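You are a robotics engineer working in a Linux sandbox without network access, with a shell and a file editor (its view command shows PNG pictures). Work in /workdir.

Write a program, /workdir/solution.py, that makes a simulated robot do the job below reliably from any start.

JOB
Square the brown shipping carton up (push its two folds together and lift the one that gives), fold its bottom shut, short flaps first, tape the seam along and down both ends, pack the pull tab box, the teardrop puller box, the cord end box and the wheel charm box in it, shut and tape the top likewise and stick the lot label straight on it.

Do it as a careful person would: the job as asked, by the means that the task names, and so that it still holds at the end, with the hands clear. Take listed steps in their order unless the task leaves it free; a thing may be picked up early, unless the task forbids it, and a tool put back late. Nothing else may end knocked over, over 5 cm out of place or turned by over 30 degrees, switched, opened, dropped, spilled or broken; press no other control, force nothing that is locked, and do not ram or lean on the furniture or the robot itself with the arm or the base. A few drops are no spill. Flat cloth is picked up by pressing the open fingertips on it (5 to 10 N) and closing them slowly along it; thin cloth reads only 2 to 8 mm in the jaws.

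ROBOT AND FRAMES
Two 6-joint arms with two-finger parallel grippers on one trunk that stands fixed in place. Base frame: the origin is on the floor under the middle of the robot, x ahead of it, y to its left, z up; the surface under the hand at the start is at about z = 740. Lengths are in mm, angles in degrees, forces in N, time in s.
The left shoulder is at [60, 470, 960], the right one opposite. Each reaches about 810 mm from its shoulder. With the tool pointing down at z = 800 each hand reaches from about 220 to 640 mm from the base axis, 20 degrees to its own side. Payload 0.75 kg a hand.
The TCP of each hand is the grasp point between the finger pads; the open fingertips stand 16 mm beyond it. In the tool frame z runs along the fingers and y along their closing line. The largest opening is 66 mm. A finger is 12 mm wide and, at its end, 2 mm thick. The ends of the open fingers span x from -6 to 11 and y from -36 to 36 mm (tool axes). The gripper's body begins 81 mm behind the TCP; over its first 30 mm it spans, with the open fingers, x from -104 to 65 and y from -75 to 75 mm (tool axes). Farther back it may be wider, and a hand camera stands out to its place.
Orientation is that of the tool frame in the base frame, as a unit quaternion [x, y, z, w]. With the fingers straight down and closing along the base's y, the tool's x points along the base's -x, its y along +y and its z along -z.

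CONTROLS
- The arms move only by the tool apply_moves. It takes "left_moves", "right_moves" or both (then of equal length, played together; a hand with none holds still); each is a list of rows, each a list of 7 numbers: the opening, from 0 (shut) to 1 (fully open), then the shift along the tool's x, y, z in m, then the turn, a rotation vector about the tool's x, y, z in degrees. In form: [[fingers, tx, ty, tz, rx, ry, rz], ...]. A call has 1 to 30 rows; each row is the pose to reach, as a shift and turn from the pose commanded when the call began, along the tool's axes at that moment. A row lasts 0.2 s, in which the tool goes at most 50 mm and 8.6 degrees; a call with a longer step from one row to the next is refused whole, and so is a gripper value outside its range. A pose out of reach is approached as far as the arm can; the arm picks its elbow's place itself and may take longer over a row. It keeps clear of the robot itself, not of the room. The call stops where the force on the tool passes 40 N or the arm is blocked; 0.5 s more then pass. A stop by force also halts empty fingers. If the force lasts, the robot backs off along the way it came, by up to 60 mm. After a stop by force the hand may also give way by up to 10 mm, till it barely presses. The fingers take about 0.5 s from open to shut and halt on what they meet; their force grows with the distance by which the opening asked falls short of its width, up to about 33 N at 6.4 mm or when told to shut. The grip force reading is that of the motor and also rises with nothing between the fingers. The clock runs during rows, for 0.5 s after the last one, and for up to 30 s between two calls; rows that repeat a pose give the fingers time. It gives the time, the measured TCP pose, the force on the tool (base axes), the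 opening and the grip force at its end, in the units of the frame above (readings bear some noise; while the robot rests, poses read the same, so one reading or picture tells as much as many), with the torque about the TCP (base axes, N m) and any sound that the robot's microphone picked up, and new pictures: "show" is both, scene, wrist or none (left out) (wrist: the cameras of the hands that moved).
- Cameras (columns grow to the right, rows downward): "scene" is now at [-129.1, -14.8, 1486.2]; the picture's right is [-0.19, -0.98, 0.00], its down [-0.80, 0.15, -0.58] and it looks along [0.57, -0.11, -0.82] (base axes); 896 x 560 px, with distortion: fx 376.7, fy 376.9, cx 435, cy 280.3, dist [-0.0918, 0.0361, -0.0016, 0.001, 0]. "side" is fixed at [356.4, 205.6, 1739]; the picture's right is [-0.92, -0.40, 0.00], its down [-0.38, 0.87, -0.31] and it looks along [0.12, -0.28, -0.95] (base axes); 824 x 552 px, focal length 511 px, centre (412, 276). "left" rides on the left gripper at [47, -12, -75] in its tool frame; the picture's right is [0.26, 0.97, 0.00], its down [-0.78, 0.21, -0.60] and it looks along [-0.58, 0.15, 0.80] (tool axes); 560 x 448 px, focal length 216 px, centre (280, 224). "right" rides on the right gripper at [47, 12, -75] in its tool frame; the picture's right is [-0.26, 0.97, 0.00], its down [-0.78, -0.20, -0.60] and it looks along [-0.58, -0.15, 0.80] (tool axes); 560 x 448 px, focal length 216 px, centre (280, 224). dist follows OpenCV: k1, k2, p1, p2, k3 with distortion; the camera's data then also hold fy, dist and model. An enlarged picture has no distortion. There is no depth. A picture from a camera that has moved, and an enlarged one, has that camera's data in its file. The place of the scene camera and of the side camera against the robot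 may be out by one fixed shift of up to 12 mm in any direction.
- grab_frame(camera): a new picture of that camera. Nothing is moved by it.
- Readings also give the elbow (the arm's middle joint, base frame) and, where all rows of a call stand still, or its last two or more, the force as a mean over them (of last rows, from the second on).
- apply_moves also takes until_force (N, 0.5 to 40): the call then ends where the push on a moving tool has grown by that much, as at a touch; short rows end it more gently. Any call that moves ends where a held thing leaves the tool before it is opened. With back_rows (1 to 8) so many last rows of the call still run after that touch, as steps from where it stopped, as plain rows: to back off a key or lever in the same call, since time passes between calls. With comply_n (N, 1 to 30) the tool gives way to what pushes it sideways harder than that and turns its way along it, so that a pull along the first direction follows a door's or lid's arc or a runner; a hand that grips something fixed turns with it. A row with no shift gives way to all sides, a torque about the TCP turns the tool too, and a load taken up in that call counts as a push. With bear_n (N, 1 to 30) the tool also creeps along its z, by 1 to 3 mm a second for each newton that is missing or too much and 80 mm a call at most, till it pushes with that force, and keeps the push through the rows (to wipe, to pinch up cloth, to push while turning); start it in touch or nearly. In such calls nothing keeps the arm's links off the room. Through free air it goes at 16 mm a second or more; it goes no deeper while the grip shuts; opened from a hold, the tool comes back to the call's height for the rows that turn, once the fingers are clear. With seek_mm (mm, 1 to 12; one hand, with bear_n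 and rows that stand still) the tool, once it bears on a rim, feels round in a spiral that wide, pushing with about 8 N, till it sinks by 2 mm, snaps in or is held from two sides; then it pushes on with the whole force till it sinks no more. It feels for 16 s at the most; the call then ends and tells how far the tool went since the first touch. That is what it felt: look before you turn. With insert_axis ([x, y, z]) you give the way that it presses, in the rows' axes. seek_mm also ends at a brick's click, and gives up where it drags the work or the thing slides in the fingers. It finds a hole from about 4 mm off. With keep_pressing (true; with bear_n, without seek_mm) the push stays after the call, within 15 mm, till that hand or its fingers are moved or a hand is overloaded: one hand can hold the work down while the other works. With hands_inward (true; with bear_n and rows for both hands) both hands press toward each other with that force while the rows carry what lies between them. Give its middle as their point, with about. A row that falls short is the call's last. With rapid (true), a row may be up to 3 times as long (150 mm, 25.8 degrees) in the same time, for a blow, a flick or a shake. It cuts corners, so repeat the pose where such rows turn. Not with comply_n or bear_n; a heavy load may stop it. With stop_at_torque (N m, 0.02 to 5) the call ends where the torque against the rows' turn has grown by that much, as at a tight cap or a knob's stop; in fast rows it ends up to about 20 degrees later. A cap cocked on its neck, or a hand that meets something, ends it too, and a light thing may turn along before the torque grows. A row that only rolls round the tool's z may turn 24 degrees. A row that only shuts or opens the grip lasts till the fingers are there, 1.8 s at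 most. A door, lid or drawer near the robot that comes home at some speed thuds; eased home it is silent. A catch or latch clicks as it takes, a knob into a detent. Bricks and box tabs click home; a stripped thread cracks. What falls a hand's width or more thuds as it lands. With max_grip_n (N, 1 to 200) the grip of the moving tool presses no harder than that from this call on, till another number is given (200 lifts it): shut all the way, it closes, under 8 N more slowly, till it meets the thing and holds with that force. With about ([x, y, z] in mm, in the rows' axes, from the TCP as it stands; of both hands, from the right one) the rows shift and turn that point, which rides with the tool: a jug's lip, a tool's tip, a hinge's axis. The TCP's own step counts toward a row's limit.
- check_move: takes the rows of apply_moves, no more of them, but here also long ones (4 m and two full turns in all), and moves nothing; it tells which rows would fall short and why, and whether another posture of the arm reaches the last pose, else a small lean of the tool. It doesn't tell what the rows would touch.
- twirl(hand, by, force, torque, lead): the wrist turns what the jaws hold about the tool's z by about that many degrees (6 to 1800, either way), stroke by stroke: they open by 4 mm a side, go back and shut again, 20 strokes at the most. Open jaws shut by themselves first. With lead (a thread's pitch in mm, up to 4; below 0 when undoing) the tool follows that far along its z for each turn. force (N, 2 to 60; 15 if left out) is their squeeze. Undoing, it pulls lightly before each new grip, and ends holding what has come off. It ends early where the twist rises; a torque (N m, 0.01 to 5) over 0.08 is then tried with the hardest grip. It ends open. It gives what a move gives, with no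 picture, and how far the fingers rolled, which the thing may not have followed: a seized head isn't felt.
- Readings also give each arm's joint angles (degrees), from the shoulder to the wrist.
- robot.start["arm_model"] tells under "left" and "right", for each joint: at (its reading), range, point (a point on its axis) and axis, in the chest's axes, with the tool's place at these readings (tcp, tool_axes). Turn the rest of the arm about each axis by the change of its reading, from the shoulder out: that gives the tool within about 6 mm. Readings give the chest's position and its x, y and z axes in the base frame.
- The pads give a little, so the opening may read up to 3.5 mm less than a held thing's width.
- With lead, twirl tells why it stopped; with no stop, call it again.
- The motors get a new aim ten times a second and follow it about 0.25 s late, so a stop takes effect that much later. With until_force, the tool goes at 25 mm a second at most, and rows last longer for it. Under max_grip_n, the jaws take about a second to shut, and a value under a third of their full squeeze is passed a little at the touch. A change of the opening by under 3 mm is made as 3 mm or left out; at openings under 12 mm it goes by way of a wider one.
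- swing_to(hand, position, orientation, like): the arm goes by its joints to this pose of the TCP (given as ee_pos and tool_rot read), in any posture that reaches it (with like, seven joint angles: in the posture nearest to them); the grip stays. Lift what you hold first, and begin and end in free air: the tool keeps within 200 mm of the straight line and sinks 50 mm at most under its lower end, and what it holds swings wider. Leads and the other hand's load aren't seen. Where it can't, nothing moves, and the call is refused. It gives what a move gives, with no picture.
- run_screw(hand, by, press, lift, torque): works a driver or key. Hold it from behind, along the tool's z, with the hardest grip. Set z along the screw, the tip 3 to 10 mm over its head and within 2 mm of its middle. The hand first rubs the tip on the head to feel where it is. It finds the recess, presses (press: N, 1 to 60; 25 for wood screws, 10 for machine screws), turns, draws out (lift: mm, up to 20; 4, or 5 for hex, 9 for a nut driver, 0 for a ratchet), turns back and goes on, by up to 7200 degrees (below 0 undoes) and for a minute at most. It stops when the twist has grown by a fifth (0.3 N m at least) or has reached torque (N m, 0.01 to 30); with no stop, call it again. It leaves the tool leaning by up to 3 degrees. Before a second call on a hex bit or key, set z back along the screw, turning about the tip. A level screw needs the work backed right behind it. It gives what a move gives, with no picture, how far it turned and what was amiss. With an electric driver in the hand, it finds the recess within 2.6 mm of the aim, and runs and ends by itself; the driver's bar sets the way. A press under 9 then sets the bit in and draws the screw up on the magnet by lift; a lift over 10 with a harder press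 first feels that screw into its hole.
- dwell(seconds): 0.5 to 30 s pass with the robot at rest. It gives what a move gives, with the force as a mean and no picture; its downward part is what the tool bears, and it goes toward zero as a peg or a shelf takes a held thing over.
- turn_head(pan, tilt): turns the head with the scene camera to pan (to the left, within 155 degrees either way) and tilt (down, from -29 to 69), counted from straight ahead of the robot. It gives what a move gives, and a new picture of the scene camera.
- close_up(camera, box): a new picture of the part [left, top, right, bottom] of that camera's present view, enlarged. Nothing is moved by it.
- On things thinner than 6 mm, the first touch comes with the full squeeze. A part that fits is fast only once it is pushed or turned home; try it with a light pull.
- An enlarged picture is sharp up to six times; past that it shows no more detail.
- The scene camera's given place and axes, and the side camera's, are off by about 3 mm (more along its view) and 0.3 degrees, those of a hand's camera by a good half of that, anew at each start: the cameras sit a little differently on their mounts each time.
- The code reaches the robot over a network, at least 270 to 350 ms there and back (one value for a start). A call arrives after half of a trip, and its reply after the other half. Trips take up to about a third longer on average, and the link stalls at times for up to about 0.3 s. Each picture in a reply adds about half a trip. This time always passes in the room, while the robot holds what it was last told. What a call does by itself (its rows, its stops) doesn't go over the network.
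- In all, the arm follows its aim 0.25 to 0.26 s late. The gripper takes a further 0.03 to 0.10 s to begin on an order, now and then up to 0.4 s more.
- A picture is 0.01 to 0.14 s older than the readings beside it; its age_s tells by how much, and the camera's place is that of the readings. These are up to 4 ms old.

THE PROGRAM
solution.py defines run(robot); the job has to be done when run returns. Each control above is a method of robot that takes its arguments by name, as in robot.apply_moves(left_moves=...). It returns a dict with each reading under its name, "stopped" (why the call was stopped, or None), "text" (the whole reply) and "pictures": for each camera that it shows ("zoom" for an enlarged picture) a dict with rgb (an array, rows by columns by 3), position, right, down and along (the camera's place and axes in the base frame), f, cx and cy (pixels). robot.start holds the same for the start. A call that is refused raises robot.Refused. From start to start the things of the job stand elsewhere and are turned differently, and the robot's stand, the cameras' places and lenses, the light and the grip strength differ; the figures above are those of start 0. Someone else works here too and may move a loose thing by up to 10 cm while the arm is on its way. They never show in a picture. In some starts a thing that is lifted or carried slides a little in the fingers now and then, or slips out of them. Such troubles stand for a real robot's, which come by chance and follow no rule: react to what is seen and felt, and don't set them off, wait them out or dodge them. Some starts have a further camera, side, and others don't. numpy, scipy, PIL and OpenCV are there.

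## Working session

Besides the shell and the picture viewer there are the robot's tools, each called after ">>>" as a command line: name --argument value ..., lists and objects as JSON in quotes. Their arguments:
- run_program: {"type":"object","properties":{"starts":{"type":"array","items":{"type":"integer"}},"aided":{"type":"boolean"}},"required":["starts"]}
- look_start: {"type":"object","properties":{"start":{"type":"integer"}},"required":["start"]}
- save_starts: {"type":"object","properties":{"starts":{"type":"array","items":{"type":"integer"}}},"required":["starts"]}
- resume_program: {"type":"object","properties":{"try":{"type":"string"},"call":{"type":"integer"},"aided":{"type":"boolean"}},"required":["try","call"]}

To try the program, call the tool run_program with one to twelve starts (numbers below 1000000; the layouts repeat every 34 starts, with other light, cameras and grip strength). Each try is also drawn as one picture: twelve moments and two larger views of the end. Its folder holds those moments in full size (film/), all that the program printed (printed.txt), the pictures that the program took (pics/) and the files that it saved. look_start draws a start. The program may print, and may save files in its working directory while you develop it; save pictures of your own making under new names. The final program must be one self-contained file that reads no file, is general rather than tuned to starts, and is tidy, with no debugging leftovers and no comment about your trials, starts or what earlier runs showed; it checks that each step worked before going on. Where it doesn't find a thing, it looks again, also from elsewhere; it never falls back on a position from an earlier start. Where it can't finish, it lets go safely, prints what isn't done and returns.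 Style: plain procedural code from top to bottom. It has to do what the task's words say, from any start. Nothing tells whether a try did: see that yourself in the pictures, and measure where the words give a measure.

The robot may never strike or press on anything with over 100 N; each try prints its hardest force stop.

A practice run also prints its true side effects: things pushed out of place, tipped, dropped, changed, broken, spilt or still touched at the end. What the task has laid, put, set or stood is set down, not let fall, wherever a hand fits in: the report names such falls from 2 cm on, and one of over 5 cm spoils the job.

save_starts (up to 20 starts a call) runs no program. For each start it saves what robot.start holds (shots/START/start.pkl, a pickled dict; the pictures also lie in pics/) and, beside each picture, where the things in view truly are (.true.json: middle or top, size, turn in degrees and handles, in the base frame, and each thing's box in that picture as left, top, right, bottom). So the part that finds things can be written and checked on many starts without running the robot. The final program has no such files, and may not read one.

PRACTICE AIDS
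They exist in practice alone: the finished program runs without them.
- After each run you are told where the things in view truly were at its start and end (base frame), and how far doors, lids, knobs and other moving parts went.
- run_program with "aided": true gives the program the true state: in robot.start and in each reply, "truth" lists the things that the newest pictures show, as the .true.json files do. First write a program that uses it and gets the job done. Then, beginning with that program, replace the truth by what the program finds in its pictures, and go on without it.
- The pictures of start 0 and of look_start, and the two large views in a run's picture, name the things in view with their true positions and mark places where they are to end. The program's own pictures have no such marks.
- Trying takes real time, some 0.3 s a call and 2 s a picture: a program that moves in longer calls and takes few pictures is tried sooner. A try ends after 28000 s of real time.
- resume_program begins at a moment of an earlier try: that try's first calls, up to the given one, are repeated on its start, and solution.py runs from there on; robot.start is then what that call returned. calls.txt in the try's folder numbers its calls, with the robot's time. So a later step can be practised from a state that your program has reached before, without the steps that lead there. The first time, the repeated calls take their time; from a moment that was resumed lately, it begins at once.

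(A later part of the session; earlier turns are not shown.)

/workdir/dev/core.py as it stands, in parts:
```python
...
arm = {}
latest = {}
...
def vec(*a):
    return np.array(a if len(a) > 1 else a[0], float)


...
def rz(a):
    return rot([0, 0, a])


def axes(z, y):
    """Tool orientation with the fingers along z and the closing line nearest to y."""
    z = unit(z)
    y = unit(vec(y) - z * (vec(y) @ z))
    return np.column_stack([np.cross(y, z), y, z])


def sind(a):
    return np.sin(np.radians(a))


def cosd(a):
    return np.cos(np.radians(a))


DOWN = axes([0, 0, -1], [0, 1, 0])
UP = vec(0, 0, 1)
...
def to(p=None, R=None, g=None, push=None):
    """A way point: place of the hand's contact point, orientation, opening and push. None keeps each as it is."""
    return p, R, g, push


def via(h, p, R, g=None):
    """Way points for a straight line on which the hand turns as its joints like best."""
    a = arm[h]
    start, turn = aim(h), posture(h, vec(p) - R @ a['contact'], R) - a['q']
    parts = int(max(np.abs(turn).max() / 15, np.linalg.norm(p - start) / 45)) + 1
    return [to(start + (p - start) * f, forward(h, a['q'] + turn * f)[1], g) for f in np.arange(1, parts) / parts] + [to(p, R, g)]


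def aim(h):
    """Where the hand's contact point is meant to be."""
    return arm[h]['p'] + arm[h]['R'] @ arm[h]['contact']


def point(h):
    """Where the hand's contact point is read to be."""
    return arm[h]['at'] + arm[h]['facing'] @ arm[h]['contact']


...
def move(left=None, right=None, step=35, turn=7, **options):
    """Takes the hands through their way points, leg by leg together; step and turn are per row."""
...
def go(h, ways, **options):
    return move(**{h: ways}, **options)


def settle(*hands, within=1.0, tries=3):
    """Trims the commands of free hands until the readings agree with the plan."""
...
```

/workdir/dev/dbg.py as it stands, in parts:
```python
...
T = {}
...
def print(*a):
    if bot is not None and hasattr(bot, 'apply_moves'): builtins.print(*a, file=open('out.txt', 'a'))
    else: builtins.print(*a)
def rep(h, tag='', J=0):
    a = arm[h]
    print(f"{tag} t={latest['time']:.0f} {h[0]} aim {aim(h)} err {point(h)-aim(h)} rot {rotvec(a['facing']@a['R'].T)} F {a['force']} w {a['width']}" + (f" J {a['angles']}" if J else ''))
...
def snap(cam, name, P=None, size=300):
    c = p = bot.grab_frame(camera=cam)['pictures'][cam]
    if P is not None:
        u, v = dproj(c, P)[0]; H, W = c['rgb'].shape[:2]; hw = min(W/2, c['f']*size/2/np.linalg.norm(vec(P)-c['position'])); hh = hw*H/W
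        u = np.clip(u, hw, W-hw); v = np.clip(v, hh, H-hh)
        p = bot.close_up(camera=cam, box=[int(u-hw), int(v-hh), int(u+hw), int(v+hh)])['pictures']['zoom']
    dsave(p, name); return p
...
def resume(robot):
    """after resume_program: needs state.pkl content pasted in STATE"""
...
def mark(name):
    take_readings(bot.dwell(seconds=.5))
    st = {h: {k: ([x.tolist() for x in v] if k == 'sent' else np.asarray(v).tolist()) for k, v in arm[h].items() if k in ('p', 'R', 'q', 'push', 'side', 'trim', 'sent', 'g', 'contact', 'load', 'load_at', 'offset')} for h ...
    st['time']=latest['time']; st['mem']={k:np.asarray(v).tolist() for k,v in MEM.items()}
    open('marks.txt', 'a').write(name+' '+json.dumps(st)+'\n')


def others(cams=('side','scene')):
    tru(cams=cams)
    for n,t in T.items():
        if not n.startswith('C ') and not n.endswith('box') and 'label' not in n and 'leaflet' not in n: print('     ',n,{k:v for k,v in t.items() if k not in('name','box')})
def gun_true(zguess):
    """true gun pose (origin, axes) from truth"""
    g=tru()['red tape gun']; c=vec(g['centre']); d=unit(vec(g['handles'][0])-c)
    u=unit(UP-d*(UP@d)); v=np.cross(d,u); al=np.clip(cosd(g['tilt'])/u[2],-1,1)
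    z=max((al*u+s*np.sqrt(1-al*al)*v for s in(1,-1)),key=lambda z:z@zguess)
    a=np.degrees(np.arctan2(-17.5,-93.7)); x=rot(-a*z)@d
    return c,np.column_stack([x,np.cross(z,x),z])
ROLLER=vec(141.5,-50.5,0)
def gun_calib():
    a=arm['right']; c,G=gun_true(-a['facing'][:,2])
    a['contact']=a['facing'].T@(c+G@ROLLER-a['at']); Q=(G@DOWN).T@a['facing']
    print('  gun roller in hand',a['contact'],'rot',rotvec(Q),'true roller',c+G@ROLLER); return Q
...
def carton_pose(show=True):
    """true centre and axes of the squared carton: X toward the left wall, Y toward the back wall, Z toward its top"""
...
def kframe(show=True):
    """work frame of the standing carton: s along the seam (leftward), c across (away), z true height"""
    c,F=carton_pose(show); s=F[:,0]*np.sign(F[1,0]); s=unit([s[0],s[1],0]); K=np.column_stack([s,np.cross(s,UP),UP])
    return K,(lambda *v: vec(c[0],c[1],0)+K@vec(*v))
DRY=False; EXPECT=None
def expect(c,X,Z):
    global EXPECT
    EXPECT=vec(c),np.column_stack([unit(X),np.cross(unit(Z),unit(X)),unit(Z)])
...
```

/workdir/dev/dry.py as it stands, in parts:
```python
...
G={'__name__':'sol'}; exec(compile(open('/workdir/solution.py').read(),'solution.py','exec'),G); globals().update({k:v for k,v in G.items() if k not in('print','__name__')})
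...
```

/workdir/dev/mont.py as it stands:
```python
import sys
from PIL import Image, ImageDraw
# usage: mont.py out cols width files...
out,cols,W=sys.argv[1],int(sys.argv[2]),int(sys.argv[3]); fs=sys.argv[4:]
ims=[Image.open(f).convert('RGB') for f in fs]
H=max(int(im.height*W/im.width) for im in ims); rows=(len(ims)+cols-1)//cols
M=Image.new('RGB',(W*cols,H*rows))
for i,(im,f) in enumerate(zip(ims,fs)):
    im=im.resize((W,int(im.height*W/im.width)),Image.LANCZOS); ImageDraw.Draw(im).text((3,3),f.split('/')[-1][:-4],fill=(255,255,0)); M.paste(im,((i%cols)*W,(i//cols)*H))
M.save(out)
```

```bash
cd /workdir; cat dev/dbg.py; cat b.sh r.sh o.sh; cat dev/dry.py
```

```text
# ---- debugging aids
import builtins, json
from PIL import Image
np.set_printoptions(precision=1, suppress=True, linewidth=200)
T = {}
MEM = {}; WARN=[0]
def print(*a):
    if bot is not None and hasattr(bot, 'apply_moves'): builtins.print(*a, file=open('out.txt', 'a'))
    else: builtins.print(*a)
def rep(h, tag='', J=0):
    a = arm[h]
    print(f"{tag} t={latest['time']:.0f} {h[0]} aim {aim(h)} err {point(h)-aim(h)} rot {rotvec(a['facing']@a['R'].T)} F {a['force']} w {a['width']}" + (f" J {a['angles']}" if J else ''))
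def dproj(c, P):
    d = np.atleast_2d(vec(P)) - c['position']; x = d@c['right']/(d@c['along']); y = d@c['down']/(d@c['along'])
    if c.get('dist') is not None:
        k1, k2, p1, p2, k3 = c['dist']; r2 = x*x+y*y; k = 1+r2*(k1+r2*(k2+r2*k3))
        x, y = x*k+2*p1*x*y+p2*(r2+2*x*x), y*k+p1*(r2+2*y*y)+2*p2*x*y
    return np.column_stack([c['cx']+c['f']*x, c['cy']+c.get('fy', c['f'])*y])
def dsave(p, name):
    Image.fromarray(p['rgb']).save(name+'.png')
    json.dump({k: (np.asarray(v).tolist()) for k, v in p.items() if k != 'rgb'}, open(name+'.json', 'w'))
def snap(cam, name, P=None, size=300):
    c = p = bot.grab_frame(camera=cam)['pictures'][cam]
    if P is not None:
        u, v = dproj(c, P)[0]; H, W = c['rgb'].shape[:2]; hw = min(W/2, c['f']*size/2/np.linalg.norm(vec(P)-c['position'])); hh = hw*H/W
        u = np.clip(u, hw, W-hw); v = np.clip(v, hh, H-hh)
        p = bot.close_up(camera=cam, box=[int(u-hw), int(v-hh), int(u+hw), int(v+hh)])['pictures']['zoom']
    dsave(p, name); return p
def tru(*names, cams=('scene', 'side')):
    T.clear()
    for c in cams:
        for t in bot.grab_frame(camera=c).get('truth') or []: T[t['name'].replace('brown shipping carton', 'C')] = t
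    for n, t in T.items():
        if any(k in n for k in names): print('   ', n, {k: v for k, v in t.items() if k in ('centre', 'top', 'yaw', 'tilt', 'now', 'foot_top_z')})
    return T
def angs(tag='', cams=('side',)):
    tru(cams=cams)
    print('  ', tag, ' '.join(f"{''.join(w[0] for w in n.split()[1:])}={t['now']:.0f}" for n, t in sorted(T.items()) if 'now' in t and abs(t['now']) > 1.5), '|', ' '.join(f"{n} {t.get('centre', t.get('top'))} y{t['yaw']} t{t.get('tilt')}" for n, t in T.items() if n in ('C', 'C inside')))
def flat_truth():
    t = tru()['C inside']; C = rz(t['yaw']+90); c = vec(t['top'][0], t['top'][1], 0)+C@vec(40, 0, 0)
    return C, (lambda x, y, z: c+C@vec(x, y, z))
OFF29={'left':[0.4,-0.5,0.3,-0.9,-0.25,-0.25],'right':[-1.4,-0.7,0.55,4.3,-0.8,1.3]}
def resume(robot):
    """after resume_program: needs state.pkl content pasted in STATE"""
    start_arms(robot)
    for h in HANDS: arm[h]['offset']=vec(STATE[h].get('offset',OFF29[h]))
    take_readings(robot.start)
    for h in HANDS:
        adopt(h); arm[h]['sent'] = arm[h]['read']
        for k, v in STATE[h].items():
            if k in('p','R','q') and 'offset' not in STATE[h]: continue
            arm[h][k] = (vec(v[0]), vec(v[1])) if k == 'sent' else vec(v) if isinstance(v, list) else v
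    for k, v in STATE.get('mem',{}).items(): MEM[k]=vec(v) if isinstance(v,list) else v
def mark(name):
    take_readings(bot.dwell(seconds=.5))
    st = {h: {k: ([x.tolist() for x in v] if k == 'sent' else np.asarray(v).tolist()) for k, v in arm[h].items() if k in ('p', 'R', 'q', 'push', 'side', 'trim', 'sent', 'g', 'contact', 'load', 'load_at', 'offset')} for h in HANDS}
    st['time']=latest['time']; st['mem']={k:np.asarray(v).tolist() for k,v in MEM.items()}
    open('marks.txt', 'a').write(name+' '+json.dumps(st)+'\n')


def others(cams=('side','scene')):
    tru(cams=cams)
    for n,t in T.items():
        if not n.startswith('C ') and not n.endswith('box') and 'label' not in n and 'leaflet' not in n: print('     ',n,{k:v for k,v in t.items() if k not in('name','box')})
def gun_true(zguess):
    """true gun pose (origin, axes) from truth"""
    g=tru()['red tape gun']; c=vec(g['centre']); d=unit(vec(g['handles'][0])-c)
    u=unit(UP-d*(UP@d)); v=np.cross(d,u); al=np.clip(cosd(g['tilt'])/u[2],-1,1)
    z=max((al*u+s*np.sqrt(1-al*al)*v for s in(1,-1)),key=lambda z:z@zguess)
    a=np.degrees(np.arctan2(-17.5,-93.7)); x=rot(-a*z)@d
    return c,np.column_stack([x,np.cross(z,x),z])
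ROLLER=vec(141.5,-50.5,0)
def gun_calib():
    a=arm['right']; c,G=gun_true(-a['facing'][:,2])
    a['contact']=a['facing'].T@(c+G@ROLLER-a['at']); Q=(G@DOWN).T@a['facing']
    print('  gun roller in hand',a['contact'],'rot',rotvec(Q),'true roller',c+G@ROLLER); return Q
def carton_true():
    """centre and axes (x along length left->right wall, y front->back wall, z bottom->top) of the erected carton"""
    tru(); X=Z=None; pts=[]
    A=lambda n,k='axis': vec(T[n][k])
    print('   T',{n[2:]:(t.get('pivot'),t.get('axis'),t.get('now')) for n,t in T.items() if n.startswith('C ') and 'pivot' in t}, T.get('C'), T.get('C inside'))
def carton_pose(show=True):
    """true centre and axes of the squared carton: X toward the left wall, Y toward the back wall, Z toward its top"""
    tru(); rows=[];
    loc={'left bottom flap':(-112,0,-42),'right bottom flap':(112,0,-42),'left top flap':(-112,0,42),'right top flap':(112,0,42),'front bottom flap':(0,-76,-46),'back bottom flap':(0,77,-46),'front top flap':(0,-76,46),'back top flap':(0,77,46)}
    A=[];B=[]
    for n,l in loc.items():
        if 'C '+n in T: A.append(l); B.append(T['C '+n]['pivot'])
    for n,l in {'C':(0,-76,0),'C back wall':(0,77,0),'C left wall':(-112,0,0),'C right wall':(112,0,0)}.items():
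        if n in T: A.append(l); B.append(T[n]['centre'])
    A=vec(A)*[-1,1,1];B=vec(B); r,e=Rotation.align_vectors(B-B.mean(0),A-A.mean(0)); F=r.as_matrix(); c=B.mean(0)-F@A.mean(0)
    if show: builtins.print('   carton',c,'X',np.round(F[:,0],2).tolist(),'Z',np.round(F[:,2],2).tolist(),f'n{len(A)} e{e/len(A)**.5:.1f}',' '.join(f"{''.join(w[0] for w in n.split()[1:])}={t['now']:.0f}" for n, t in sorted(T.items()) if 'now' in t and abs(t['now']) > 1.5),file=open('out.txt','a'))
    return c,F
_take=take_readings
def take_readings(reply):
    for l in reply.get('text','').split('\n'):
        if l and not l.startswith(('time:','left_','right_','chest','head','left joints allow','right joints allow','picture','truth')) and 'stops so far' not in l: print('   >>',l[:260])
    return _take(reply)
_command_for=command_for
def command_for(h,p,R,push):
    r=_command_for(h,p,R,push); q=arm[h]['q']; lo,hi=arm[h]['range']
    if (q[2]<30 or (q-lo).min()<3 or (hi-q).min()<3) and latest['time']!=WARN[0]: WARN[0]=latest['time']; print('   !! limit',h,p,q)
    return r

def kframe(show=True):
    """work frame of the standing carton: s along the seam (leftward), c across (away), z true height"""
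    c,F=carton_pose(show); s=F[:,0]*np.sign(F[1,0]); s=unit([s[0],s[1],0]); K=np.column_stack([s,np.cross(s,UP),UP])
    return K,(lambda *v: vec(c[0],c[1],0)+K@vec(*v))
DRY=False; EXPECT=None
def expect(c,X,Z):
    global EXPECT
    EXPECT=vec(c),np.column_stack([unit(X),np.cross(unit(Z),unit(X)),unit(Z)])
_send=send
def send(rows,**o):
    if not _send(rows,**o):
        for h in HANDS: rep(h,'abort',J=1)
        raise GiveUp('stopped')
    return True
# ---- end of aids
#!/bin/bash
# b.sh files... : build solution.py from core + dbg + given dev files
cd /workdir; f=""; for x in "$@"; do f="$f dev/$x.py"; done; cat dev/core.py dev/dbg.py $f > solution.py; python3 -m py_compile solution.py
#!/bin/bash
# r.sh run mark files... : build solution.py for a resume at that mark; prints the call number
cd /workdir; run=$1; mk=$2; shift 2
python3 - "$run" "$mk" > dev/_state.py <<'P'
import sys
run,mk=sys.argv[1:3]
import glob
d=glob.glob(f'/workdir/runs/{run}*')[0]
L=[l for l in open(d+'/marks.txt') if l.split()[0]==mk][-1]
print('import json\nSTATE=json.loads(r"""'+L.split(' ',1)[1].strip()+'""")')
import json
t=json.loads(L.split(' ',1)[1]).get('time')
c=[l.strip() for l in open(d+'/calls.txt') if 'dwell' in l and (t is None or abs(float(l.split()[1])-t)<.6)]
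print(d.split('/')[-1],c,file=sys.stderr)
P
./b.sh _state "$@"
#!/bin/bash
# o.sh [cols width names...] : show out.txt of last run and montage
cd /workdir; d=$(ls -dt runs/*/ | head -1); echo $d; cut -c1-${CUT:-190} $d/out.txt | tail -${TAIL:-80}
if [ -n "$1" ]; then c=$1; w=$2; shift 2; f=""; for n in "$@"; do for g in $d/$n.png; do [ -f $g ] && f="$f $g"; done; done; python3 dev/mont.py v/a.png $c $w $f; fi
"""dry.py [start]: plays solution.py on a kinematic stand-in; prints per-call joint margins where they are poor"""
import sys,pickle,builtins,traceback,numpy as np
G={'__name__':'sol'}; exec(compile(open('/workdir/solution.py').read(),'solution.py','exec'),G); globals().update({k:v for k,v in G.items() if k not in('print','__name__')})
VERB='-v' in sys.argv
class Dry:
    class Refused(Exception): pass
    def __init__(s,st):
        s.start=st; s.q={h:vec(st[h+'_joint angles'])[JOINTS] for h in HANDS}; s.t=0; s.g={h:1 for h in HANDS}; s.cmd={}
        start_arms(s)
        if 'STATE' in G:
            for h in HANDS: s.q[h]=vec(G['STATE'][h]['q'])-vec(G['STATE'][h].get('offset',[0]*6)); s.cmd[h]=tuple(map(vec,G['STATE'][h]['sent']))
            s.start={**st,**s.reply(),'arm_model':st['arm_model']}
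    def reply(s):
        r={'stopped':None,'text':'','time':s.t,'chest position':s.start['chest position']}
        for h in HANDS:
            p,R=forward(h,s.q[h])[:2]
            r.update({h+'_ee_pos':p,h+'_tool_rot':Rotation.from_matrix(R).as_quat(),h+'_joint angles':np.insert(s.q[h],2,0),h+'_wrist_force':np.zeros(3),h+'_torque':np.zeros(3),h+'_gripper_width':66*s.g[h],h+'_gripper_force':0})
        return r
    def line(s): return [f.lineno-OFFS for f in traceback.extract_stack() if f.filename=='solution.py' and f.lineno>OFFS][-2:]
    def apply_moves(s,**k):
        for h in HANDS:
            if h+'_moves' not in k: continue
            p0,R0=s.cmd[h]; Q=[s.q[h]]; miss=0
            for r in k[h+'_moves']:
                s.cmd[h]=p0+R0@vec(r[1:4])*1000,R0@rot(r[4:]); s.g[h]=r[0]; q,m=inverse(h,*s.cmd[h],Q[-1]); Q.append(q); miss=max(miss,m)
            Q=vec(Q); s.q[h]=Q[-1]; lo,hi=arm[h]['range']; mar=np.minimum(Q-lo,hi-Q).min(0); jump=np.abs(np.diff(Q,axis=0)).max()
            bad=[f'miss {miss:.0f}']*int(miss>1)+[f'elbow {Q[:,2].min():.0f}']*int(Q[:,2].min()<42)+[f'pitch {np.abs(Q[:,4]).min():.0f}']*int(np.abs(Q[:,4]).min()<17)+[f'j{mar.argmin()} margin {mar.min():.0f}']*int(mar.min()<8)+[f'jump {jump:.0f}']*int(jump>22)
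            if bad or VERB: print('L',s.line(),h[0],aim(h).round(),Q[-1].round(),*bad)
        s.t+=.2*len(r)+1; return s.reply()
    def swing_to(s,hand,position,orientation,like=None):
        s.cmd[hand]=vec(position),Rotation.from_quat(orientation).as_matrix(); s.q[hand],m=inverse(hand,*s.cmd[hand],vec(like)[JOINTS])
        if m>1 or VERB: print('L',s.line(),'swing',hand,s.q[hand].round(),round(m))
        return s.reply()
    def dwell(s,seconds): return s.reply()
OFFS=open('/workdir/solution.py').read().split('# ---- end of aids')[0].count('\n')+1+(2 if 'STATE' in G else 0)
G['DRY']=True; G['print']=lambda *a:None
for n in ('snap','mark','others','angs','rep'): G[n]=lambda *a,**k:None
G['carton_pose']=lambda show=True:G['EXPECT']
G['feel']=lambda *a,**k:True
st=pickle.load(open('/workdir/shots/29/start.pkl','rb'))
G['run'](Dry(st)); print('dry done')
```

```bash
cd /workdir; cat dev/e9.py; echo ------; cat dev/e19.py; echo -----; cat dev/e20.py
```

```text
def gunR(t,a):
    x=t*cosd(a)+UP*sind(a); y=-t*sind(a)+UP*cosd(a)
    return np.column_stack([x,y,np.cross(x,y)])
def run(robot):
    start_arms(robot)
    swing('left',[300,300,1000],DOWN); swing('right',[300,-400,1000],DOWN)
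    C,W=flat_truth(); g=T['red tape gun']
    G=rz(g['yaw']+3); o=vec(g['centre']); P=o+rz(g['yaw'])@vec(-42,-18.3,0)
    a=arm['right']; a['contact']=vec(2.5,0,0)
    RL=C@rx(-40)@DOWN
    move([to(W(0,20,850),RL,0),to(W(0,20,765))],[to(P+[0,0,120],G@DOWN),to(P+[0,0,30])])
    feel({'left':-UP},hold=15)
    go('right',to(P+[0,0,5]),step=10)
    go('right',[to(g=0),to(),to(),to()])
    a['load']=3.6; a['load_at']=vec(-70,25,0)
    go('right',to(P+[0,0,100]),step=15); gun_calib(); a['contact']=vec(2.5,0,0)
    t=C@vec(-1,0,0)
    go('right',to([400,-400,1020],rx(45)@G@DOWN))
    a['contact']=vec(-181,-32.2,5)
    S=W(100,-150,762); an=75
    go('right',to(S+[0,0,120],gunR(t,30)))
    go('right',to(S+[0,0,40],gunR(t,an))); Q=gun_calib()
    go('right',to(S+[0,0,20],gunR(t,an)@Q)); settle('right');  Q=gun_calib()
    go('right',to(S+[0,0,0],gunR(t,an)@Q),step=5); rep('right'); gun_calib()
    mark('above')
    d=0
    for F in (3,6,10,15):
        go('right',[to(push=-F*UP),to(),to()]); rep('right',F); print(latest['right_torque'],latest.get('sound')); c,G=gun_true(-a['facing'][:,2]); print('   true',c+G@ROLLER,G[:,2])
        d+=35
        go('right',to(S+t*d),step=5); rep('right',d); print(latest['right_torque'],latest.get('sound')); c,G=gun_true(-a['facing'][:,2]); print('   true',c+G@ROLLER,G[:,2])
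        snap('scene',f's{F}',S+t*d,250)
    others()
    mark('pulled')
    go('right',to(S+t*(d+10)+[0,0,30],push=[0,0,0]),step=5); rep('right'); others(); snap('scene','s4',S+t*d,300); snap('right','g4',point('right'),150)
    for an in range(80,161,10):
        go('right',to(S+t*(d+10)+[0,0,30+max(0,an-115)],gunR(t,an)@Q),turn=4); rep('right',an); print(latest['right_torque'],latest.get('sound'))
        if an%30==0: snap('right',f'g5{an}',point('right'),150)
    snap('scene','s5',S+t*90,300)
    go('right',to(aim('right')+[0,0,60]),step=5); rep('right'); others(); snap('scene','s7',S+t*90,300)
------
def run(robot):
    resume(robot); expect([381,-31,861],[0,1,0],-UP)
    K,W=kframe(); s,cx=K[:,0],K[:,1]; a=arm['right']; arm['left']['contact']=vec(2.5,0,16); RH=axes(-s*sind(55)-UP*cosd(55),cx)
    go('left',via('left',W(130,35,1010),RH,0)); go('left',[to(W(75,35,950)),to(W(75,35,903))],step=15); carton_pose()
    for side,top in ((-1,78),(1,72)):
        K,W=kframe(); s,cx=K[:,0],K[:,1]
        a['contact']=vec(2.5,0,6); R0=axes(s*sind(62)-UP*cosd(62),side*cx); H=W(-92,side*75.5,907)
        def pose(f,r=63,back=0): Q=rot(np.cross(UP,-side*cx)*f); return H+Q@(UP*r-back*R0[:,2]),Q@R0
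        go('right',via('right',*pose(0,63,110),.4)); go('right',[to(*pose(0,63,55)),to(*pose(0))],step=20); go('right',[to(g=0),to(),to(),to()])
        go('right',[to(*pose(f)) for f in range(8,49,8)],turn=4); rep('right',48); carton_pose()
        if side<0: go('left',[to(W(110,35,935)),to(W(170,0,990))])
        go('right',[to(*pose(f)) for f in np.linspace(56,top,4)]+[to()],turn=4); rep('right',top,J=1); carton_pose()
        if side<0: go('right',[to(*pose(60)),to(*pose(45)),to(g=.3),to(),to(*pose(43,63,50)),to(aim('right')-s*90+[0,0,40],R0)]); carton_pose()
    K,W=kframe(); s,cx=K[:,0],K[:,1]; RH=axes(-s*sind(45)-UP*cosd(45),cx)
    go('left',[to(W(110,-20,1000),RH,1),to(W(70,-20,975)),to(W(70,-12,950)),to(W(70,-3,932)),to()],step=10); rep('left'); carton_pose()
    go('right',[to(g=.12),to(),to(aim('right')-s*45),to(aim('right')-s*110+[0,0,40])],step=12); carton_pose()
    go('left',[to(W(70,0,913)),to()],step=5); rep('left'); carton_pose(); snap('side','dh',W(0,0,900),500)
    mark('shut')
-----
def run(robot):
    resume(robot); expect([381,-42,861],[0,1,0],-UP)
    a=arm['right']; a['contact']=vec(2.5,0,0); o=vec(507,-491,769); G=rz(7)
    go('right',via('right',vec(380,-330,1000),DOWN,1))
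    snap('side','g0',o+G@vec(60,0,0),300); snap('scene','g1',o+G@vec(60,0,0),300)
    for k,(p,R) in enumerate([(o+G@vec(130,-40,60),ry(-20)@rz(150)@DOWN),(o+G@vec(120,-100,50),ry(-30)@rz(90)@DOWN),(o+G@vec(130,30,50),ry(-30)@rz(-90)@DOWN)]):
        go('right',via('right',p+[0,0,60],R)); go('right',to(p)); snap('right',f'g{k+2}',o+G@vec(130,-35,0),170); go('right',to(p+[0,0,60]))
```

```bash
cd /workdir; ls runs/042_start29 runs/041_start29; cat runs/041_start29/out.txt | cut -c1-220 | tail -20; python3 dev/mont.py v/a.png 3 520 runs/042_start29/g[0-4].png runs/041_start29/dh.png
```

```text
runs/041_start29:
calls.txt
dh.json
dh.png
film
film.png
marks.txt
out.txt
pics
printed.txt
solution.py

runs/042_start29:
calls.txt
film
film.png
g0.json
g0.png
g1.json
g1.png
g2.json
g2.png
g3.json
g3.png
g4.json
g4.png
pics
printed.txt
solution.py
   carton [381.4 -31.5 861.2] X [-0.01, 1.0, 0.0] Z [0.0, 0.0, -1.0] n10 e1.6 bw=93 lbf=73 lw=87 rbf=89 rw=87
   carton [380.8 -31.6 861.3] X [0.0, 1.0, 0.0] Z [-0.0, 0.0, -1.0] n10 e1.5 bw=93 lbf=105 lw=87 rbf=89
   carton [380.8 -31.5 861.3] X [0.0, 1.0, -0.0] Z [-0.0, -0.0, -1.0] n10 e1.5 bw=93 lbf=106 lw=87 rbf=89
48 t=360 r aim [ 352.  -123.4  949.2] err [0.8 2.1 5.4] rot [ 0.9 -1.3  0.3] F [-8.2 -2.   4.8] w 2.5
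   carton [381.1 -31.2 861.2] X [-0.0, 1.0, -0.0] Z [-0.0, -0.0, -1.0] n10 e1.8 bw=93 fbf=45 lbf=108 lw=87 rbf=89 rw=87
78 t=365 r aim [ 366.8 -123.5  920.1] err [2.4 0.4 5. ] rot [ 0.7 -0.4 -0.4] F [-8.2 -2.3  6.2] w 2.5 J [ 22.3  37.5  99.   83.1  89.4 -58. ]
   carton [380.8 -31.8 862. ] X [0.0, 1.0, 0.01] Z [0.0, 0.01, -1.0] n10 e1.7 bw=92 fbf=77 lbf=89 lw=88 rbf=89 rw=88
   carton [379.4 -32.5 861.2] X [-0.01, 1.0, 0.0] Z [0.0, 0.0, -1.0] n10 e1.1 bw=92 fbf=40 lbf=88 lw=88 rbf=89 rw=88
   carton [379.4 -32.5 861.2] X [-0.01, 1.0, 0.0] Z [0.0, 0.0, -1.0] n10 e1.1 bw=92 fbf=40 lbf=88 lw=88 rbf=89 rw=88
48 t=386 r aim [ 409.  -124.2  949.2] err [ 3.1 -0.5  3.3] rot [ 0.7  0.7 -0.5] F [2.6 1.3 7.2] w 2.5
   carton [377.9 -32.3 861.8] X [-0.01, 1.0, 0.0] Z [0.0, 0.0, -1.0] n10 e1.1 bbf=46 bw=92 fbf=39 lbf=88 lw=88 rbf=89 rw=88
72 t=389 r aim [ 395.9 -124.3  926.5] err [ 2.1 -0.9  3.1] rot [ 0.5  0.5 -0.6] F [3.1 0.6 7.3] w 2.5 J [ 33.   19.5 132.7 144.1  58.4 -57.3]
   carton [377.9 -32.6 861.1] X [0.0, 1.0, -0.0] Z [0.0, -0.0, -1.0] n10 e1.4 bbf=71 bw=91 fbf=39 lbf=88 lw=89 rbf=89 rw=89
   carton [377.8 -32.6 861.3] X [0.0, 1.0, -0.0] Z [0.0, -0.0, -1.0] n10 e1.3 bbf=71 bw=91 fbf=39 lbf=88 lw=89 rbf=89 rw=89
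 t=395 l aim [374.9  37.4 932. ] err [-0.2 -4.5  6.8] rot [-0.7 -0.2  0.1] F [-5.1  4.4  4.5] w 65.9
   carton [378.3 -33.  861.2] X [-0.0, 1.0, 0.0] Z [0.0, 0.0, -1.0] n10 e0.9 bbf=71 bw=91 fbf=62 lbf=88 lw=89 rbf=89 rw=89
   carton [382.  -42.  861.1] X [0.07, 1.0, 0.0] Z [-0.0, 0.0, -1.0] n10 e2.1 bbf=68 bw=93 fbf=57 lbf=89 lw=87 rbf=89 rw=87
 t=402 l aim [377.9  37.4 913. ] err [ 3.2 -5.8 16.1] rot [-1.7 -0.8  0.4] F [ 3.2 -2.2 14.2] w 65.9
   carton [382.3 -42.1 861.2] X [0.08, 1.0, 0.0] Z [-0.0, 0.0, -1.0] n10 e1.9 bbf=76 bw=93 fbf=73 lbf=89 lw=87 rbf=89 rw=87
```

View /workdir/v/a.png

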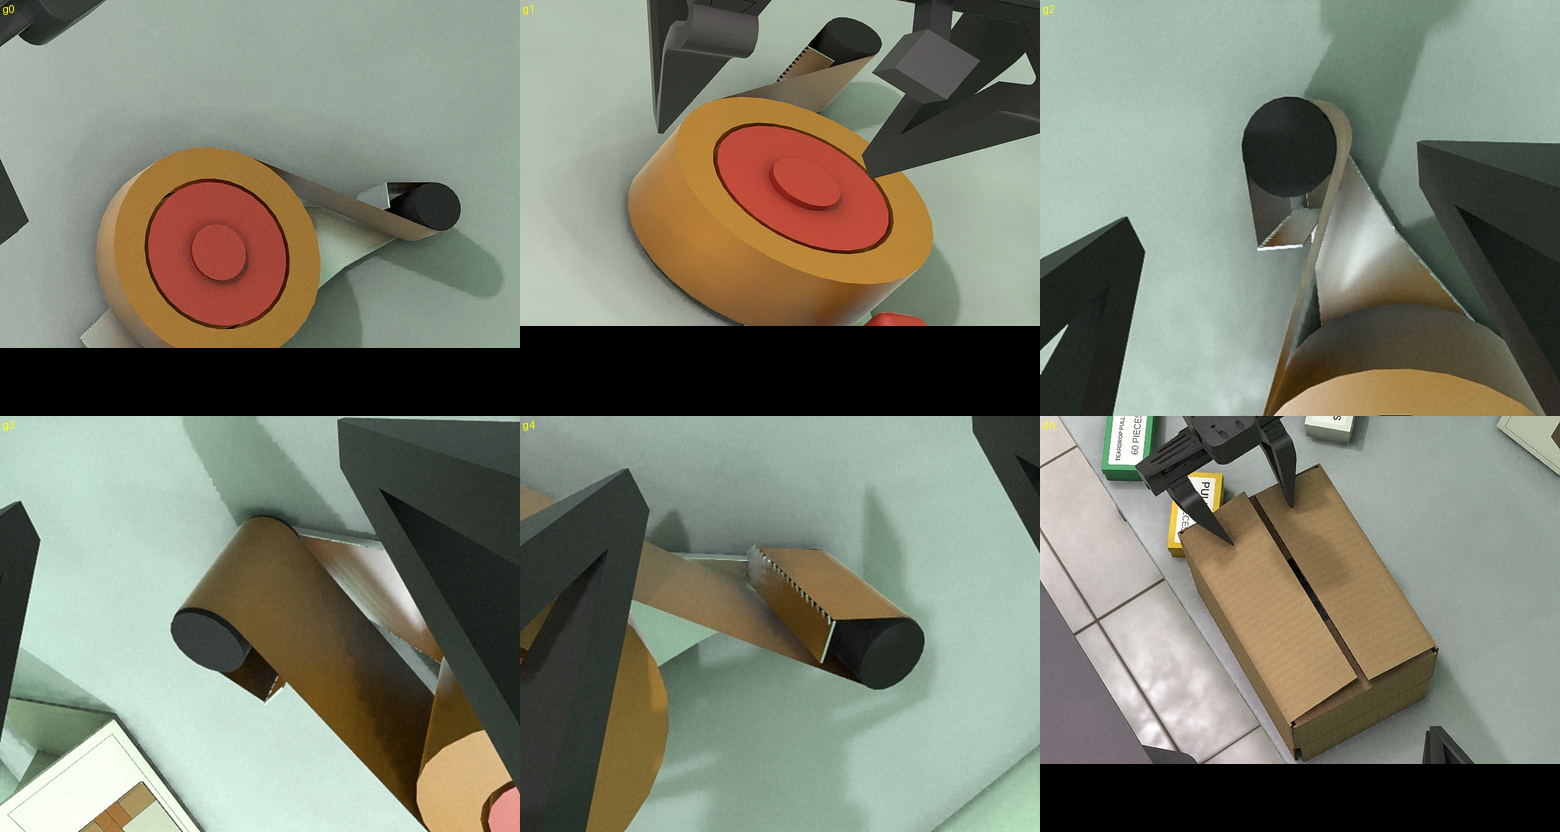

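```bash
cd /workdir; cat > dev/e21.py <<'E'
def gunR(t,a):
    x=t*cosd(a)+UP*sind(a); y=-t*sind(a)+UP*cosd(a)
    return np.column_stack([x,y,np.cross(x,y)])
def roller(tag=''):
    if DRY: return
    a=arm['right']; c,G=gun_true(-a['facing'][:,2]); K,W=kframe(False)
    print('  ',tag,'roller',K.T@(c+G@ROLLER-W(0,0,0)),'a',round(np.degrees(np.arctan2(-G[2,0],-G[:,0]@K[:,0]))),'ax',K.T@G[:,2]*57.3,'F',a['force'],'err',point('right')-aim('right'),latest.get('sound'),[ (n,{k:v for k,v in t.items() if k not in('name','box')}) for n,t in T.items() if 'tape' in n and n!='red tape gun'])
def run(robot):
    resume(robot); expect([382,-42,861],[0,1,0],-UP)
    K,W=kframe(); s,cx=K[:,0],K[:,1]; a=arm['right']; RH=axes(-s*sind(45)-UP*cosd(45),cx)
    o=vec(507,-491,769); G=rz(7); P=o+G@vec(-40,-18.3,0); a['contact']=vec(2.5,0,0)
    go('right',via('right',P+[0,0,130],G@DOWN,1))
    move([to(W(75,0,913),RH,.6),to(W(75,0,910),push=-11*UP),to()],[to(P+[0,0,30]),to(),to()],step=20); rep('left'); settle('right')
    go('right',to(P+[0,0,5]),step=10)
    go('right',[to(g=0),to(),to(),to()])
    a['load']=3.6; a['load_at']=vec(-70,25,0)
    go('right',to(P+[0,0,100]),step=15)
    go('right',to([400,-450,1020],rz(90)@DOWN))
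    go('right',to([400,-400,1080],gunR(s,180)))
    go('right',to([390,-300,1110],gunR(s,100))); rep('right',J=1)
    a['contact']=vec(-179,-32.2,5)
    K,W=kframe(); s,cx=K[:,0],K[:,1]
    Q=np.eye(3) if DRY else gun_calib()
    go('right',[to(W(-150,0,930),gunR(s,97)@Q),to(W(-140,0,875))]); Q=np.eye(3) if DRY else gun_calib()
    go('right',to(W(-140,0,875),gunR(s,97)@Q)); settle('right'); roller('near')
    mark('gun')
    go('right',to(W(-126,0,875)),step=5); roller('touch')
    go('right',[to(push=5*s),to(),to()]); roller('push'); snap('scene','s0',W(-100,0,890),300)
    for z in (890,905,915):
        go('right',to(W(-126,0,z)),step=5); roller(z)
    snap('scene','s1',W(-100,0,890),300)
    go('right',to(W(-120,0,923),gunR(s,90)@Q,push=3*s-3*UP),step=5); roller('edge')
    go('right',to(W(-105,0,924),gunR(s,80)@Q,push=-8*UP),step=5); roller('top'); carton_pose()
    snap('scene','s2',W(-100,0,890),300)
    go('right',to(W(-60,0,924)),step=8); roller('top'); carton_pose()
    go('right',to(W(0,0,924),gunR(s,90)@Q),step=8); roller('top'); carton_pose()
    snap('scene','s3',W(-60,0,890),300); snap('side','s4',W(-60,0,890),350); snap('right','s5',W(-20,0,915),250)
    others(); mark('half')
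E
./r.sh 041 shut e21; python3 dev/dry.py -v
```

```text
L [12] r [ 470. -514.  899.] [ -5.  17.  98.  -5.  65. -14.]
L [13] l [382.  33. 910.] [ 41.  24.  98.  49.  41. -85.]
L [13] r [ 470. -514.  799.] [ -5.  28. 104.  -5.  49. -14.]
L [13] r [ 470. -514.  799.] [ -5.  28. 104.  -4.  49. -15.]
L [13] r [ 470. -514.  799.] [ -5.  28. 104.  -5.  49. -14.]
L [13] r [ 470. -514.  799.] [ -5.  28. 104.  -4.  49. -15.]
L [14] r [ 470. -514.  774.] [ -5.  31. 104.  -4.  45. -15.]
L [15] r [ 470. -514.  774.] [ -5.  31. 104.  -4.  45. -15.]
L [17] r [ 470. -514.  869.] [ -5.  18.  99.  -3.  60. -15.]
L [18] r [ 400. -450. 1020.] [  5.  -4.  99.  -3.  83. -88.]
L [19] r [ 400. -400. 1080.] [  29.  -27.  152. -143.   46.   57.] jump 30
L [20] r [ 390. -300. 1110.] [  54.  -19.  138. -119.   61.  -45.]
L [24] r [ 382. -182.  875.] [  65.   -1.  136. -117.   74.  -36.]
L [25] r [ 382. -182.  875.] [  65.   -1.  136. -117.   74.  -36.]
L [25] r [ 382. -182.  875.] [  65.   -1.  136. -115.   73.  -36.]
L [25] r [ 382. -182.  875.] [  65.   -1.  136. -114.   72.  -36.]
L [25] r [ 382. -182.  875.] [  65.   -1.  136. -114.   72.  -36.]
L [27] r [ 382. -168.  875.] [  66.    1.  133. -113.   74.  -37.]
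L [28] r [ 382. -168.  875.] [  68.    1.  132. -116.   73.  -32.]
L [30] r [ 382. -168.  890.] [  68.   -3.  131. -115.   71.  -36.]
L [30] r [ 382. -168.  905.] [  68.   -5.  130. -113.   70.  -39.]
L [30] r [ 382. -168.  915.] [  68.   -6.  129. -113.   69.  -41.]
L [32] r [ 382. -162.  923.] [  69.   -2.  123. -107.   71.  -55.]
L [33] r [ 382. -147.  924.] [ 72.   5. 114. -99.  73. -71.]
L [35] r [ 382. -102.  924.] [ 74.  13. 104. -98.  75. -74.]
L [36] r [382. -42. 924.] [ 75.  17.  98. -97.  75. -67.]
dry done041_start29 ['267 405.8 s dwell']
```

```bash
cd /workdir; python3 - <<'E'
s=open('dev/e21.py').read()
s=s.replace("""    go('right',to([400,-450,1020],rz(90)@DOWN))
    go('right',to([400,-400,1080],gunR(s,180)))
    go('right',to([390,-300,1110],gunR(s,100))); rep('right',J=1)
""","""    go('right',to([420,-480,1000]))
    go('right',via('right',vec(390,-330,1110),gunR(s,100))); rep('right',J=1)
""")
open('dev/e21.py','w').write(s)
E
./r.sh 041 shut e21; python3 dev/dry.py
```

```text
dry done041_start29 ['267 405.8 s dwell']
```

>>> resume_program --try "041_start29" --call 267 --aided true

```text
start 29: the program ran to its end; ended at 481 s after 91 calls; force stops 0; side effects: lot carton front bottom is still touched; tape gun is still touched; picture: runs/043_start29/film.png
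truly, at the start (base frame, mm): pull tab box middle [355.0, 142.0, 757.0], turned -127.0 degrees; brown shipping carton inside top [474.0, -34.0, 818.0], turned -92.0 degrees; teardrop puller box middle [342.0, 263.0, 757.0], turned 54.0 degrees; cord end box middle [557.0, 146.0, 757.0], turned -133.0 degrees; wheel charm box middle [495.0, 263.0, 757.0], turned 129.0 degrees; lot label middle [654.0, 215.0, 815.0], turned -90.0 degrees; brown shipping carton left bottom flap middle [435.0, 2.0, 748.0], turned to 0.0 degrees (shut 90.0, open 0.0); brown shipping carton front bottom flap middle [430.0, -33.0, 742.0], turned to 0.0 degrees (shut 90.0, open 0.0); brown shipping carton back bottom flap middle [425.0, -182.0, 751.0], turned to 0.0 degrees (shut 90.0, open 0.0); brown shipping carton right bottom flap middle [428.0, -218.0, 744.0], turned to -0.0 degrees (shut 90.0, open 0.0); brown shipping carton left wall middle [515.0, 0.0, 748.0], turned to 2.0 degrees (shut 90.0, open 0.0); brown shipping carton back wall middle [509.0, -185.0, 751.0], turned to 178.0 degrees (shut 90.0, open 0.0); brown shipping carton left top flap middle [595.0, -3.0, 748.0], turned to 0.0 degrees (shut 90.0, open 0.0); label feeder middle [680.0, 215.0, 777.0], turned -90.0 degrees; brown shipping carton front top flap middle [597.0, -38.0, 742.0], turned to 0.0 degrees (shut 90.0, open 0.0)
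truly, at the end (base frame, mm): brown shipping carton middle [303.0, -33.0, 861.0], turned -94.0 degrees; pull tab box middle [355.0, 142.0, 757.0], turned -127.0 degrees; brown shipping carton inside top [379.0, -38.0, 901.0], turned -94.0 degrees; teardrop puller box middle [342.0, 263.0, 757.0], turned 54.0 degrees; cord end box middle [561.0, 175.0, 757.0], turned -135.0 degrees; wheel charm box middle [495.0, 263.0, 757.0], turned 129.0 degrees; lot label middle [654.0, 215.0, 815.0], turned -90.0 degrees; brown shipping carton left bottom flap middle [382.0, 33.0, 903.0], turned to 90.1 degrees (shut 90.0, open 0.0); red tape gun middle [372.0, -96.0, 1058.0], turned 113.0 degrees; brown shipping carton left wall middle [386.0, 71.0, 861.0], turned to 87.4 degrees (shut 90.0, open 0.0); brown shipping carton front bottom flap middle [341.0, -35.0, 907.0], turned to 90.3 degrees (shut 90.0, open 0.0); brown shipping carton back bottom flap middle [417.0, -47.0, 907.0], turned to 90.3 degrees (shut 90.0, open 0.0); brown shipping carton back wall middle [455.0, -49.0, 861.0], turned to 92.6 degrees (shut 90.0, open 0.0); brown shipping carton left top flap middle [386.0, 70.0, 781.0], turned to 1.0 degrees (shut 90.0, open 0.0); brown shipping carton right bottom flap middle [376.0, -115.0, 903.0], turned to 90.4 degrees (shut 90.0, open 0.0); brown shipping carton front top flap middle [304.0, -33.0, 777.0], turned to 2.5 degrees (shut 90.0, open 0.0)
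truly, parts that move: brown shipping carton left bottom flap turns from 90 (shut) to 0 (open) degrees: 0 at the start, 0 to 90.1 on the way, 90.1 at the end; brown shipping carton front bottom flap turns from 90 (shut) to 0 (open) degrees: 0 at the start, 0 to 90.4 on the way, 90.3 at the end; brown shipping carton back bottom flap turns from 90 (shut) to 0 (open) degrees: 0 at the start, 0 to 90.4 on the way, 90.3 at the end; brown shipping carton right bottom flap turns from 90 (shut) to 0 (open) degrees: -0 at the start, -0 to 90.4 on the way, 90.4 at the end; brown shipping carton left wall turns from 90 (shut) to 0 (open) degrees: 2 at the start, 2 to 87.4 on the way, 87.4 at the end; brown shipping carton back wall turns from 90 (shut) to 0 (open) degrees: 178 at the start, 92.6 to 178 on the way, 92.6 at the end; brown shipping carton left top flap turns from 90 (shut) to 0 (open) degrees: 0 at the start, 0 to 1.1 on the way, 1 at the end; brown shipping carton front top flap turns from 90 (shut) to 0 (open) degrees: 0 at the start, 0 to 2.5 on the way, 2.5 at the end
```

```bash
cd /workdir; CUT=250 ./o.sh 3 520 s0 s1 s2 s3 s4 s5
```

```text
runs/043_start29/
   carton [382.3 -42.1 861.2] X [0.08, 1.0, 0.0] Z [-0.0, 0.0, -1.0] n10 e1.9 bbf=77 bw=93 fbf=74 lbf=89 lw=87 rbf=89 rw=87
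 t=413 l aim [388.   32.7 910. ] err [-0.7 -0.7  6.7] rot [ 1.2 -2.  -0.4] F [ 0.8 -5.3 24.1] w 39.7
 t=427 r aim [ 390. -330. 1110.] err [-0.3  4.1  6.8] rot [-1.6 -1.6  0.9] F [ 4.6  9.4 -5.8] w 21.7 J [  50.1  -21.5  142.1 -112.1   60.2  -44.5]
   carton [378.9 -41.6 861.1] X [0.08, 1.0, 0.0] Z [-0.01, 0.0, -1.0] n9 e1.8 bbf=89 bw=93 fbf=90 ftf=2 lbf=90 lw=87 rbf=90
  gun roller in hand [-179.4  -31.4    1.8] rot [ 0.2 -0.4  0.8] true roller [ 400.1 -268.5  941.6]
  gun roller in hand [-181.3  -32.1   -0.6] rot [-0.6 -0.3  0.7] true roller [ 370.7 -179.2  881.2]
   near roller [-140.4   16.2  875.9] a 97 ax [ 11.4 -56.1  -1. ] F [ 1.9  8.  -7.5] err [ 1.3  0.2 -0.4] None []
   touch roller [-126.3   -4.5  875.7] a 97 ax [ -4.7 -57.1   0. ] F [-0.8 -8.9 -2.1] err [0.3 0.  0. ] None []
   >> heard: rip
   push roller [-126.     8.   878.2] a 95 ax [  2.8 -57.2  -2. ] F [ -4.  -11.1  -2.7] err [1.8 5.5 3.9] None []
   >> heard: rip
   890 roller [-125.1   -6.6  891.9] a 95 ax [ -6.7 -56.9  -1. ] F [  0.3  -3.  -13.3] err [-1.2 11.2  3.1] None []
   905 roller [-125.5    5.3  907.6] a 94 ax [  2.2 -57.2  -2. ] F [  0.9  -3.7 -12. ] err [ 0.  12.8  4.4] None []
   915 roller [-101.4  -31.6  927.2] a 100 ax [-22.4 -52.7  -1.9] F [-0.4 -0.2 -9.9] err [-4.4 31.9 12.7] None []
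   edge roller [-104.    -3.8  922. ] a 93 ax [ -0.4 -57.3   0. ] F [-0.9 -7.4 -0.8] err [-4.8 17.6 -0.4] None []
   >> heard: rip
   top roller [-102.6   -3.7  920.4] a 83 ax [  3.2 -57.2   2. ] F [ 1.1 -7.  11.8] err [-6.   3.3 -2.9] None []
   carton [378.3 -40.9 861.1] X [0.08, 1.0, 0.0] Z [-0.0, 0.0, -1.0] n9 e1.9 bbf=90 bw=93 fbf=90 ftf=2 lbf=90 lw=87 rbf=90
   >> heard: rip
   top roller [-66.1  -4.  920.2] a 81 ax [  2.3 -57.2   2. ] F [-0.8 -8.9 11.3] err [-7.3 -5.9 -2.4] None []
   carton [378.3 -40.7 861.1] X [0.08, 1.0, 0.0] Z [-0.0, 0.0, -1.0] n9 e1.8 bbf=90 bw=93 fbf=90 ftf=2 lbf=90 lw=87 rbf=90
   >> heard: rip, rip
   top roller [  2.5  -3.4 919.5] a 93 ax [  3.2 -57.2   2. ] F [-0.7 -7.8 10.8] err [-6.7  2.4 -3.1] None []
   carton [378.3 -40.7 861.1] X [0.08, 1.0, 0.0] Z [-0.0, 0.0, -1.0] n9 e1.8 bbf=90 bw=93 fbf=90 ftf=2 lbf=90 lw=87 rbf=90
      C {'centre': [303.0, -33.0, 861.0], 'size': [220.0, 91.0, 4.0], 'yaw': -94.0, 'tilt': 90, 'foot_top_z': [816.0, 907.0]}
      red tape gun {'centre': [372.0, -96.0, 1058.0], 'size': [307.0, 125.0, 58.0], 'yaw': 113.0, 'tilt': 88, 'foot_top_z': [900.0, 1216.0], 'handles': [[377.0, -85.0, 1153.0]]}
```

View /workdir/v/a.png

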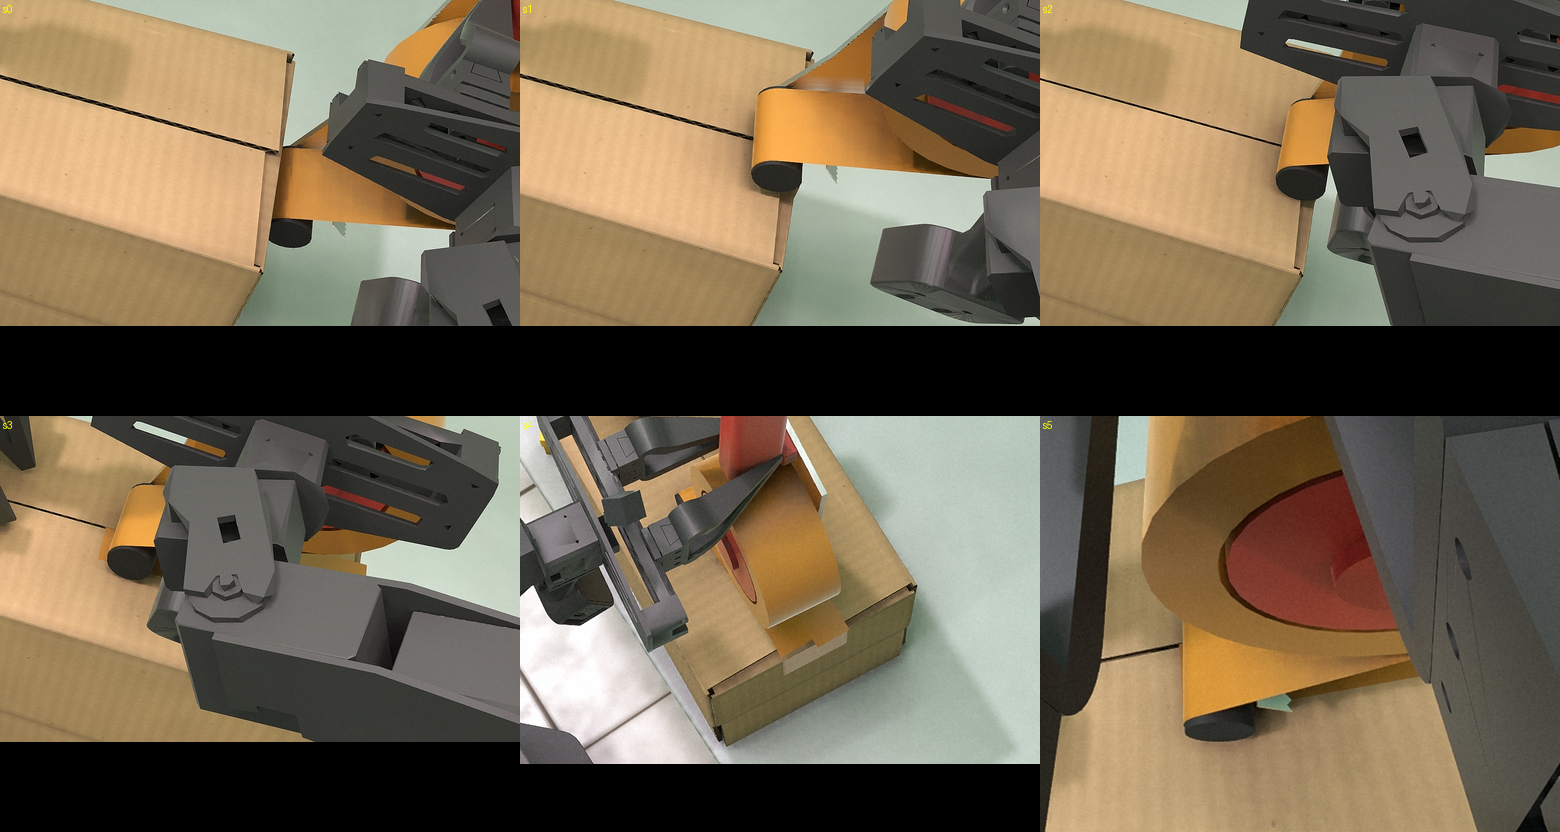

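```bash
cd /workdir; python3 -c "
from PIL import Image
a=Image.open('runs/043_start29/s4.png'); print(a.size)
b=a.crop((330,270,600,450)).resize((1080,720),Image.LANCZOS)
c=Image.open('runs/043_start29/s3.png'); print(c.size)
b.save('v/a.png')"; cat runs/043_start29/printed.txt | tail -5
```

```text
(824, 552)
(896, 563)
```

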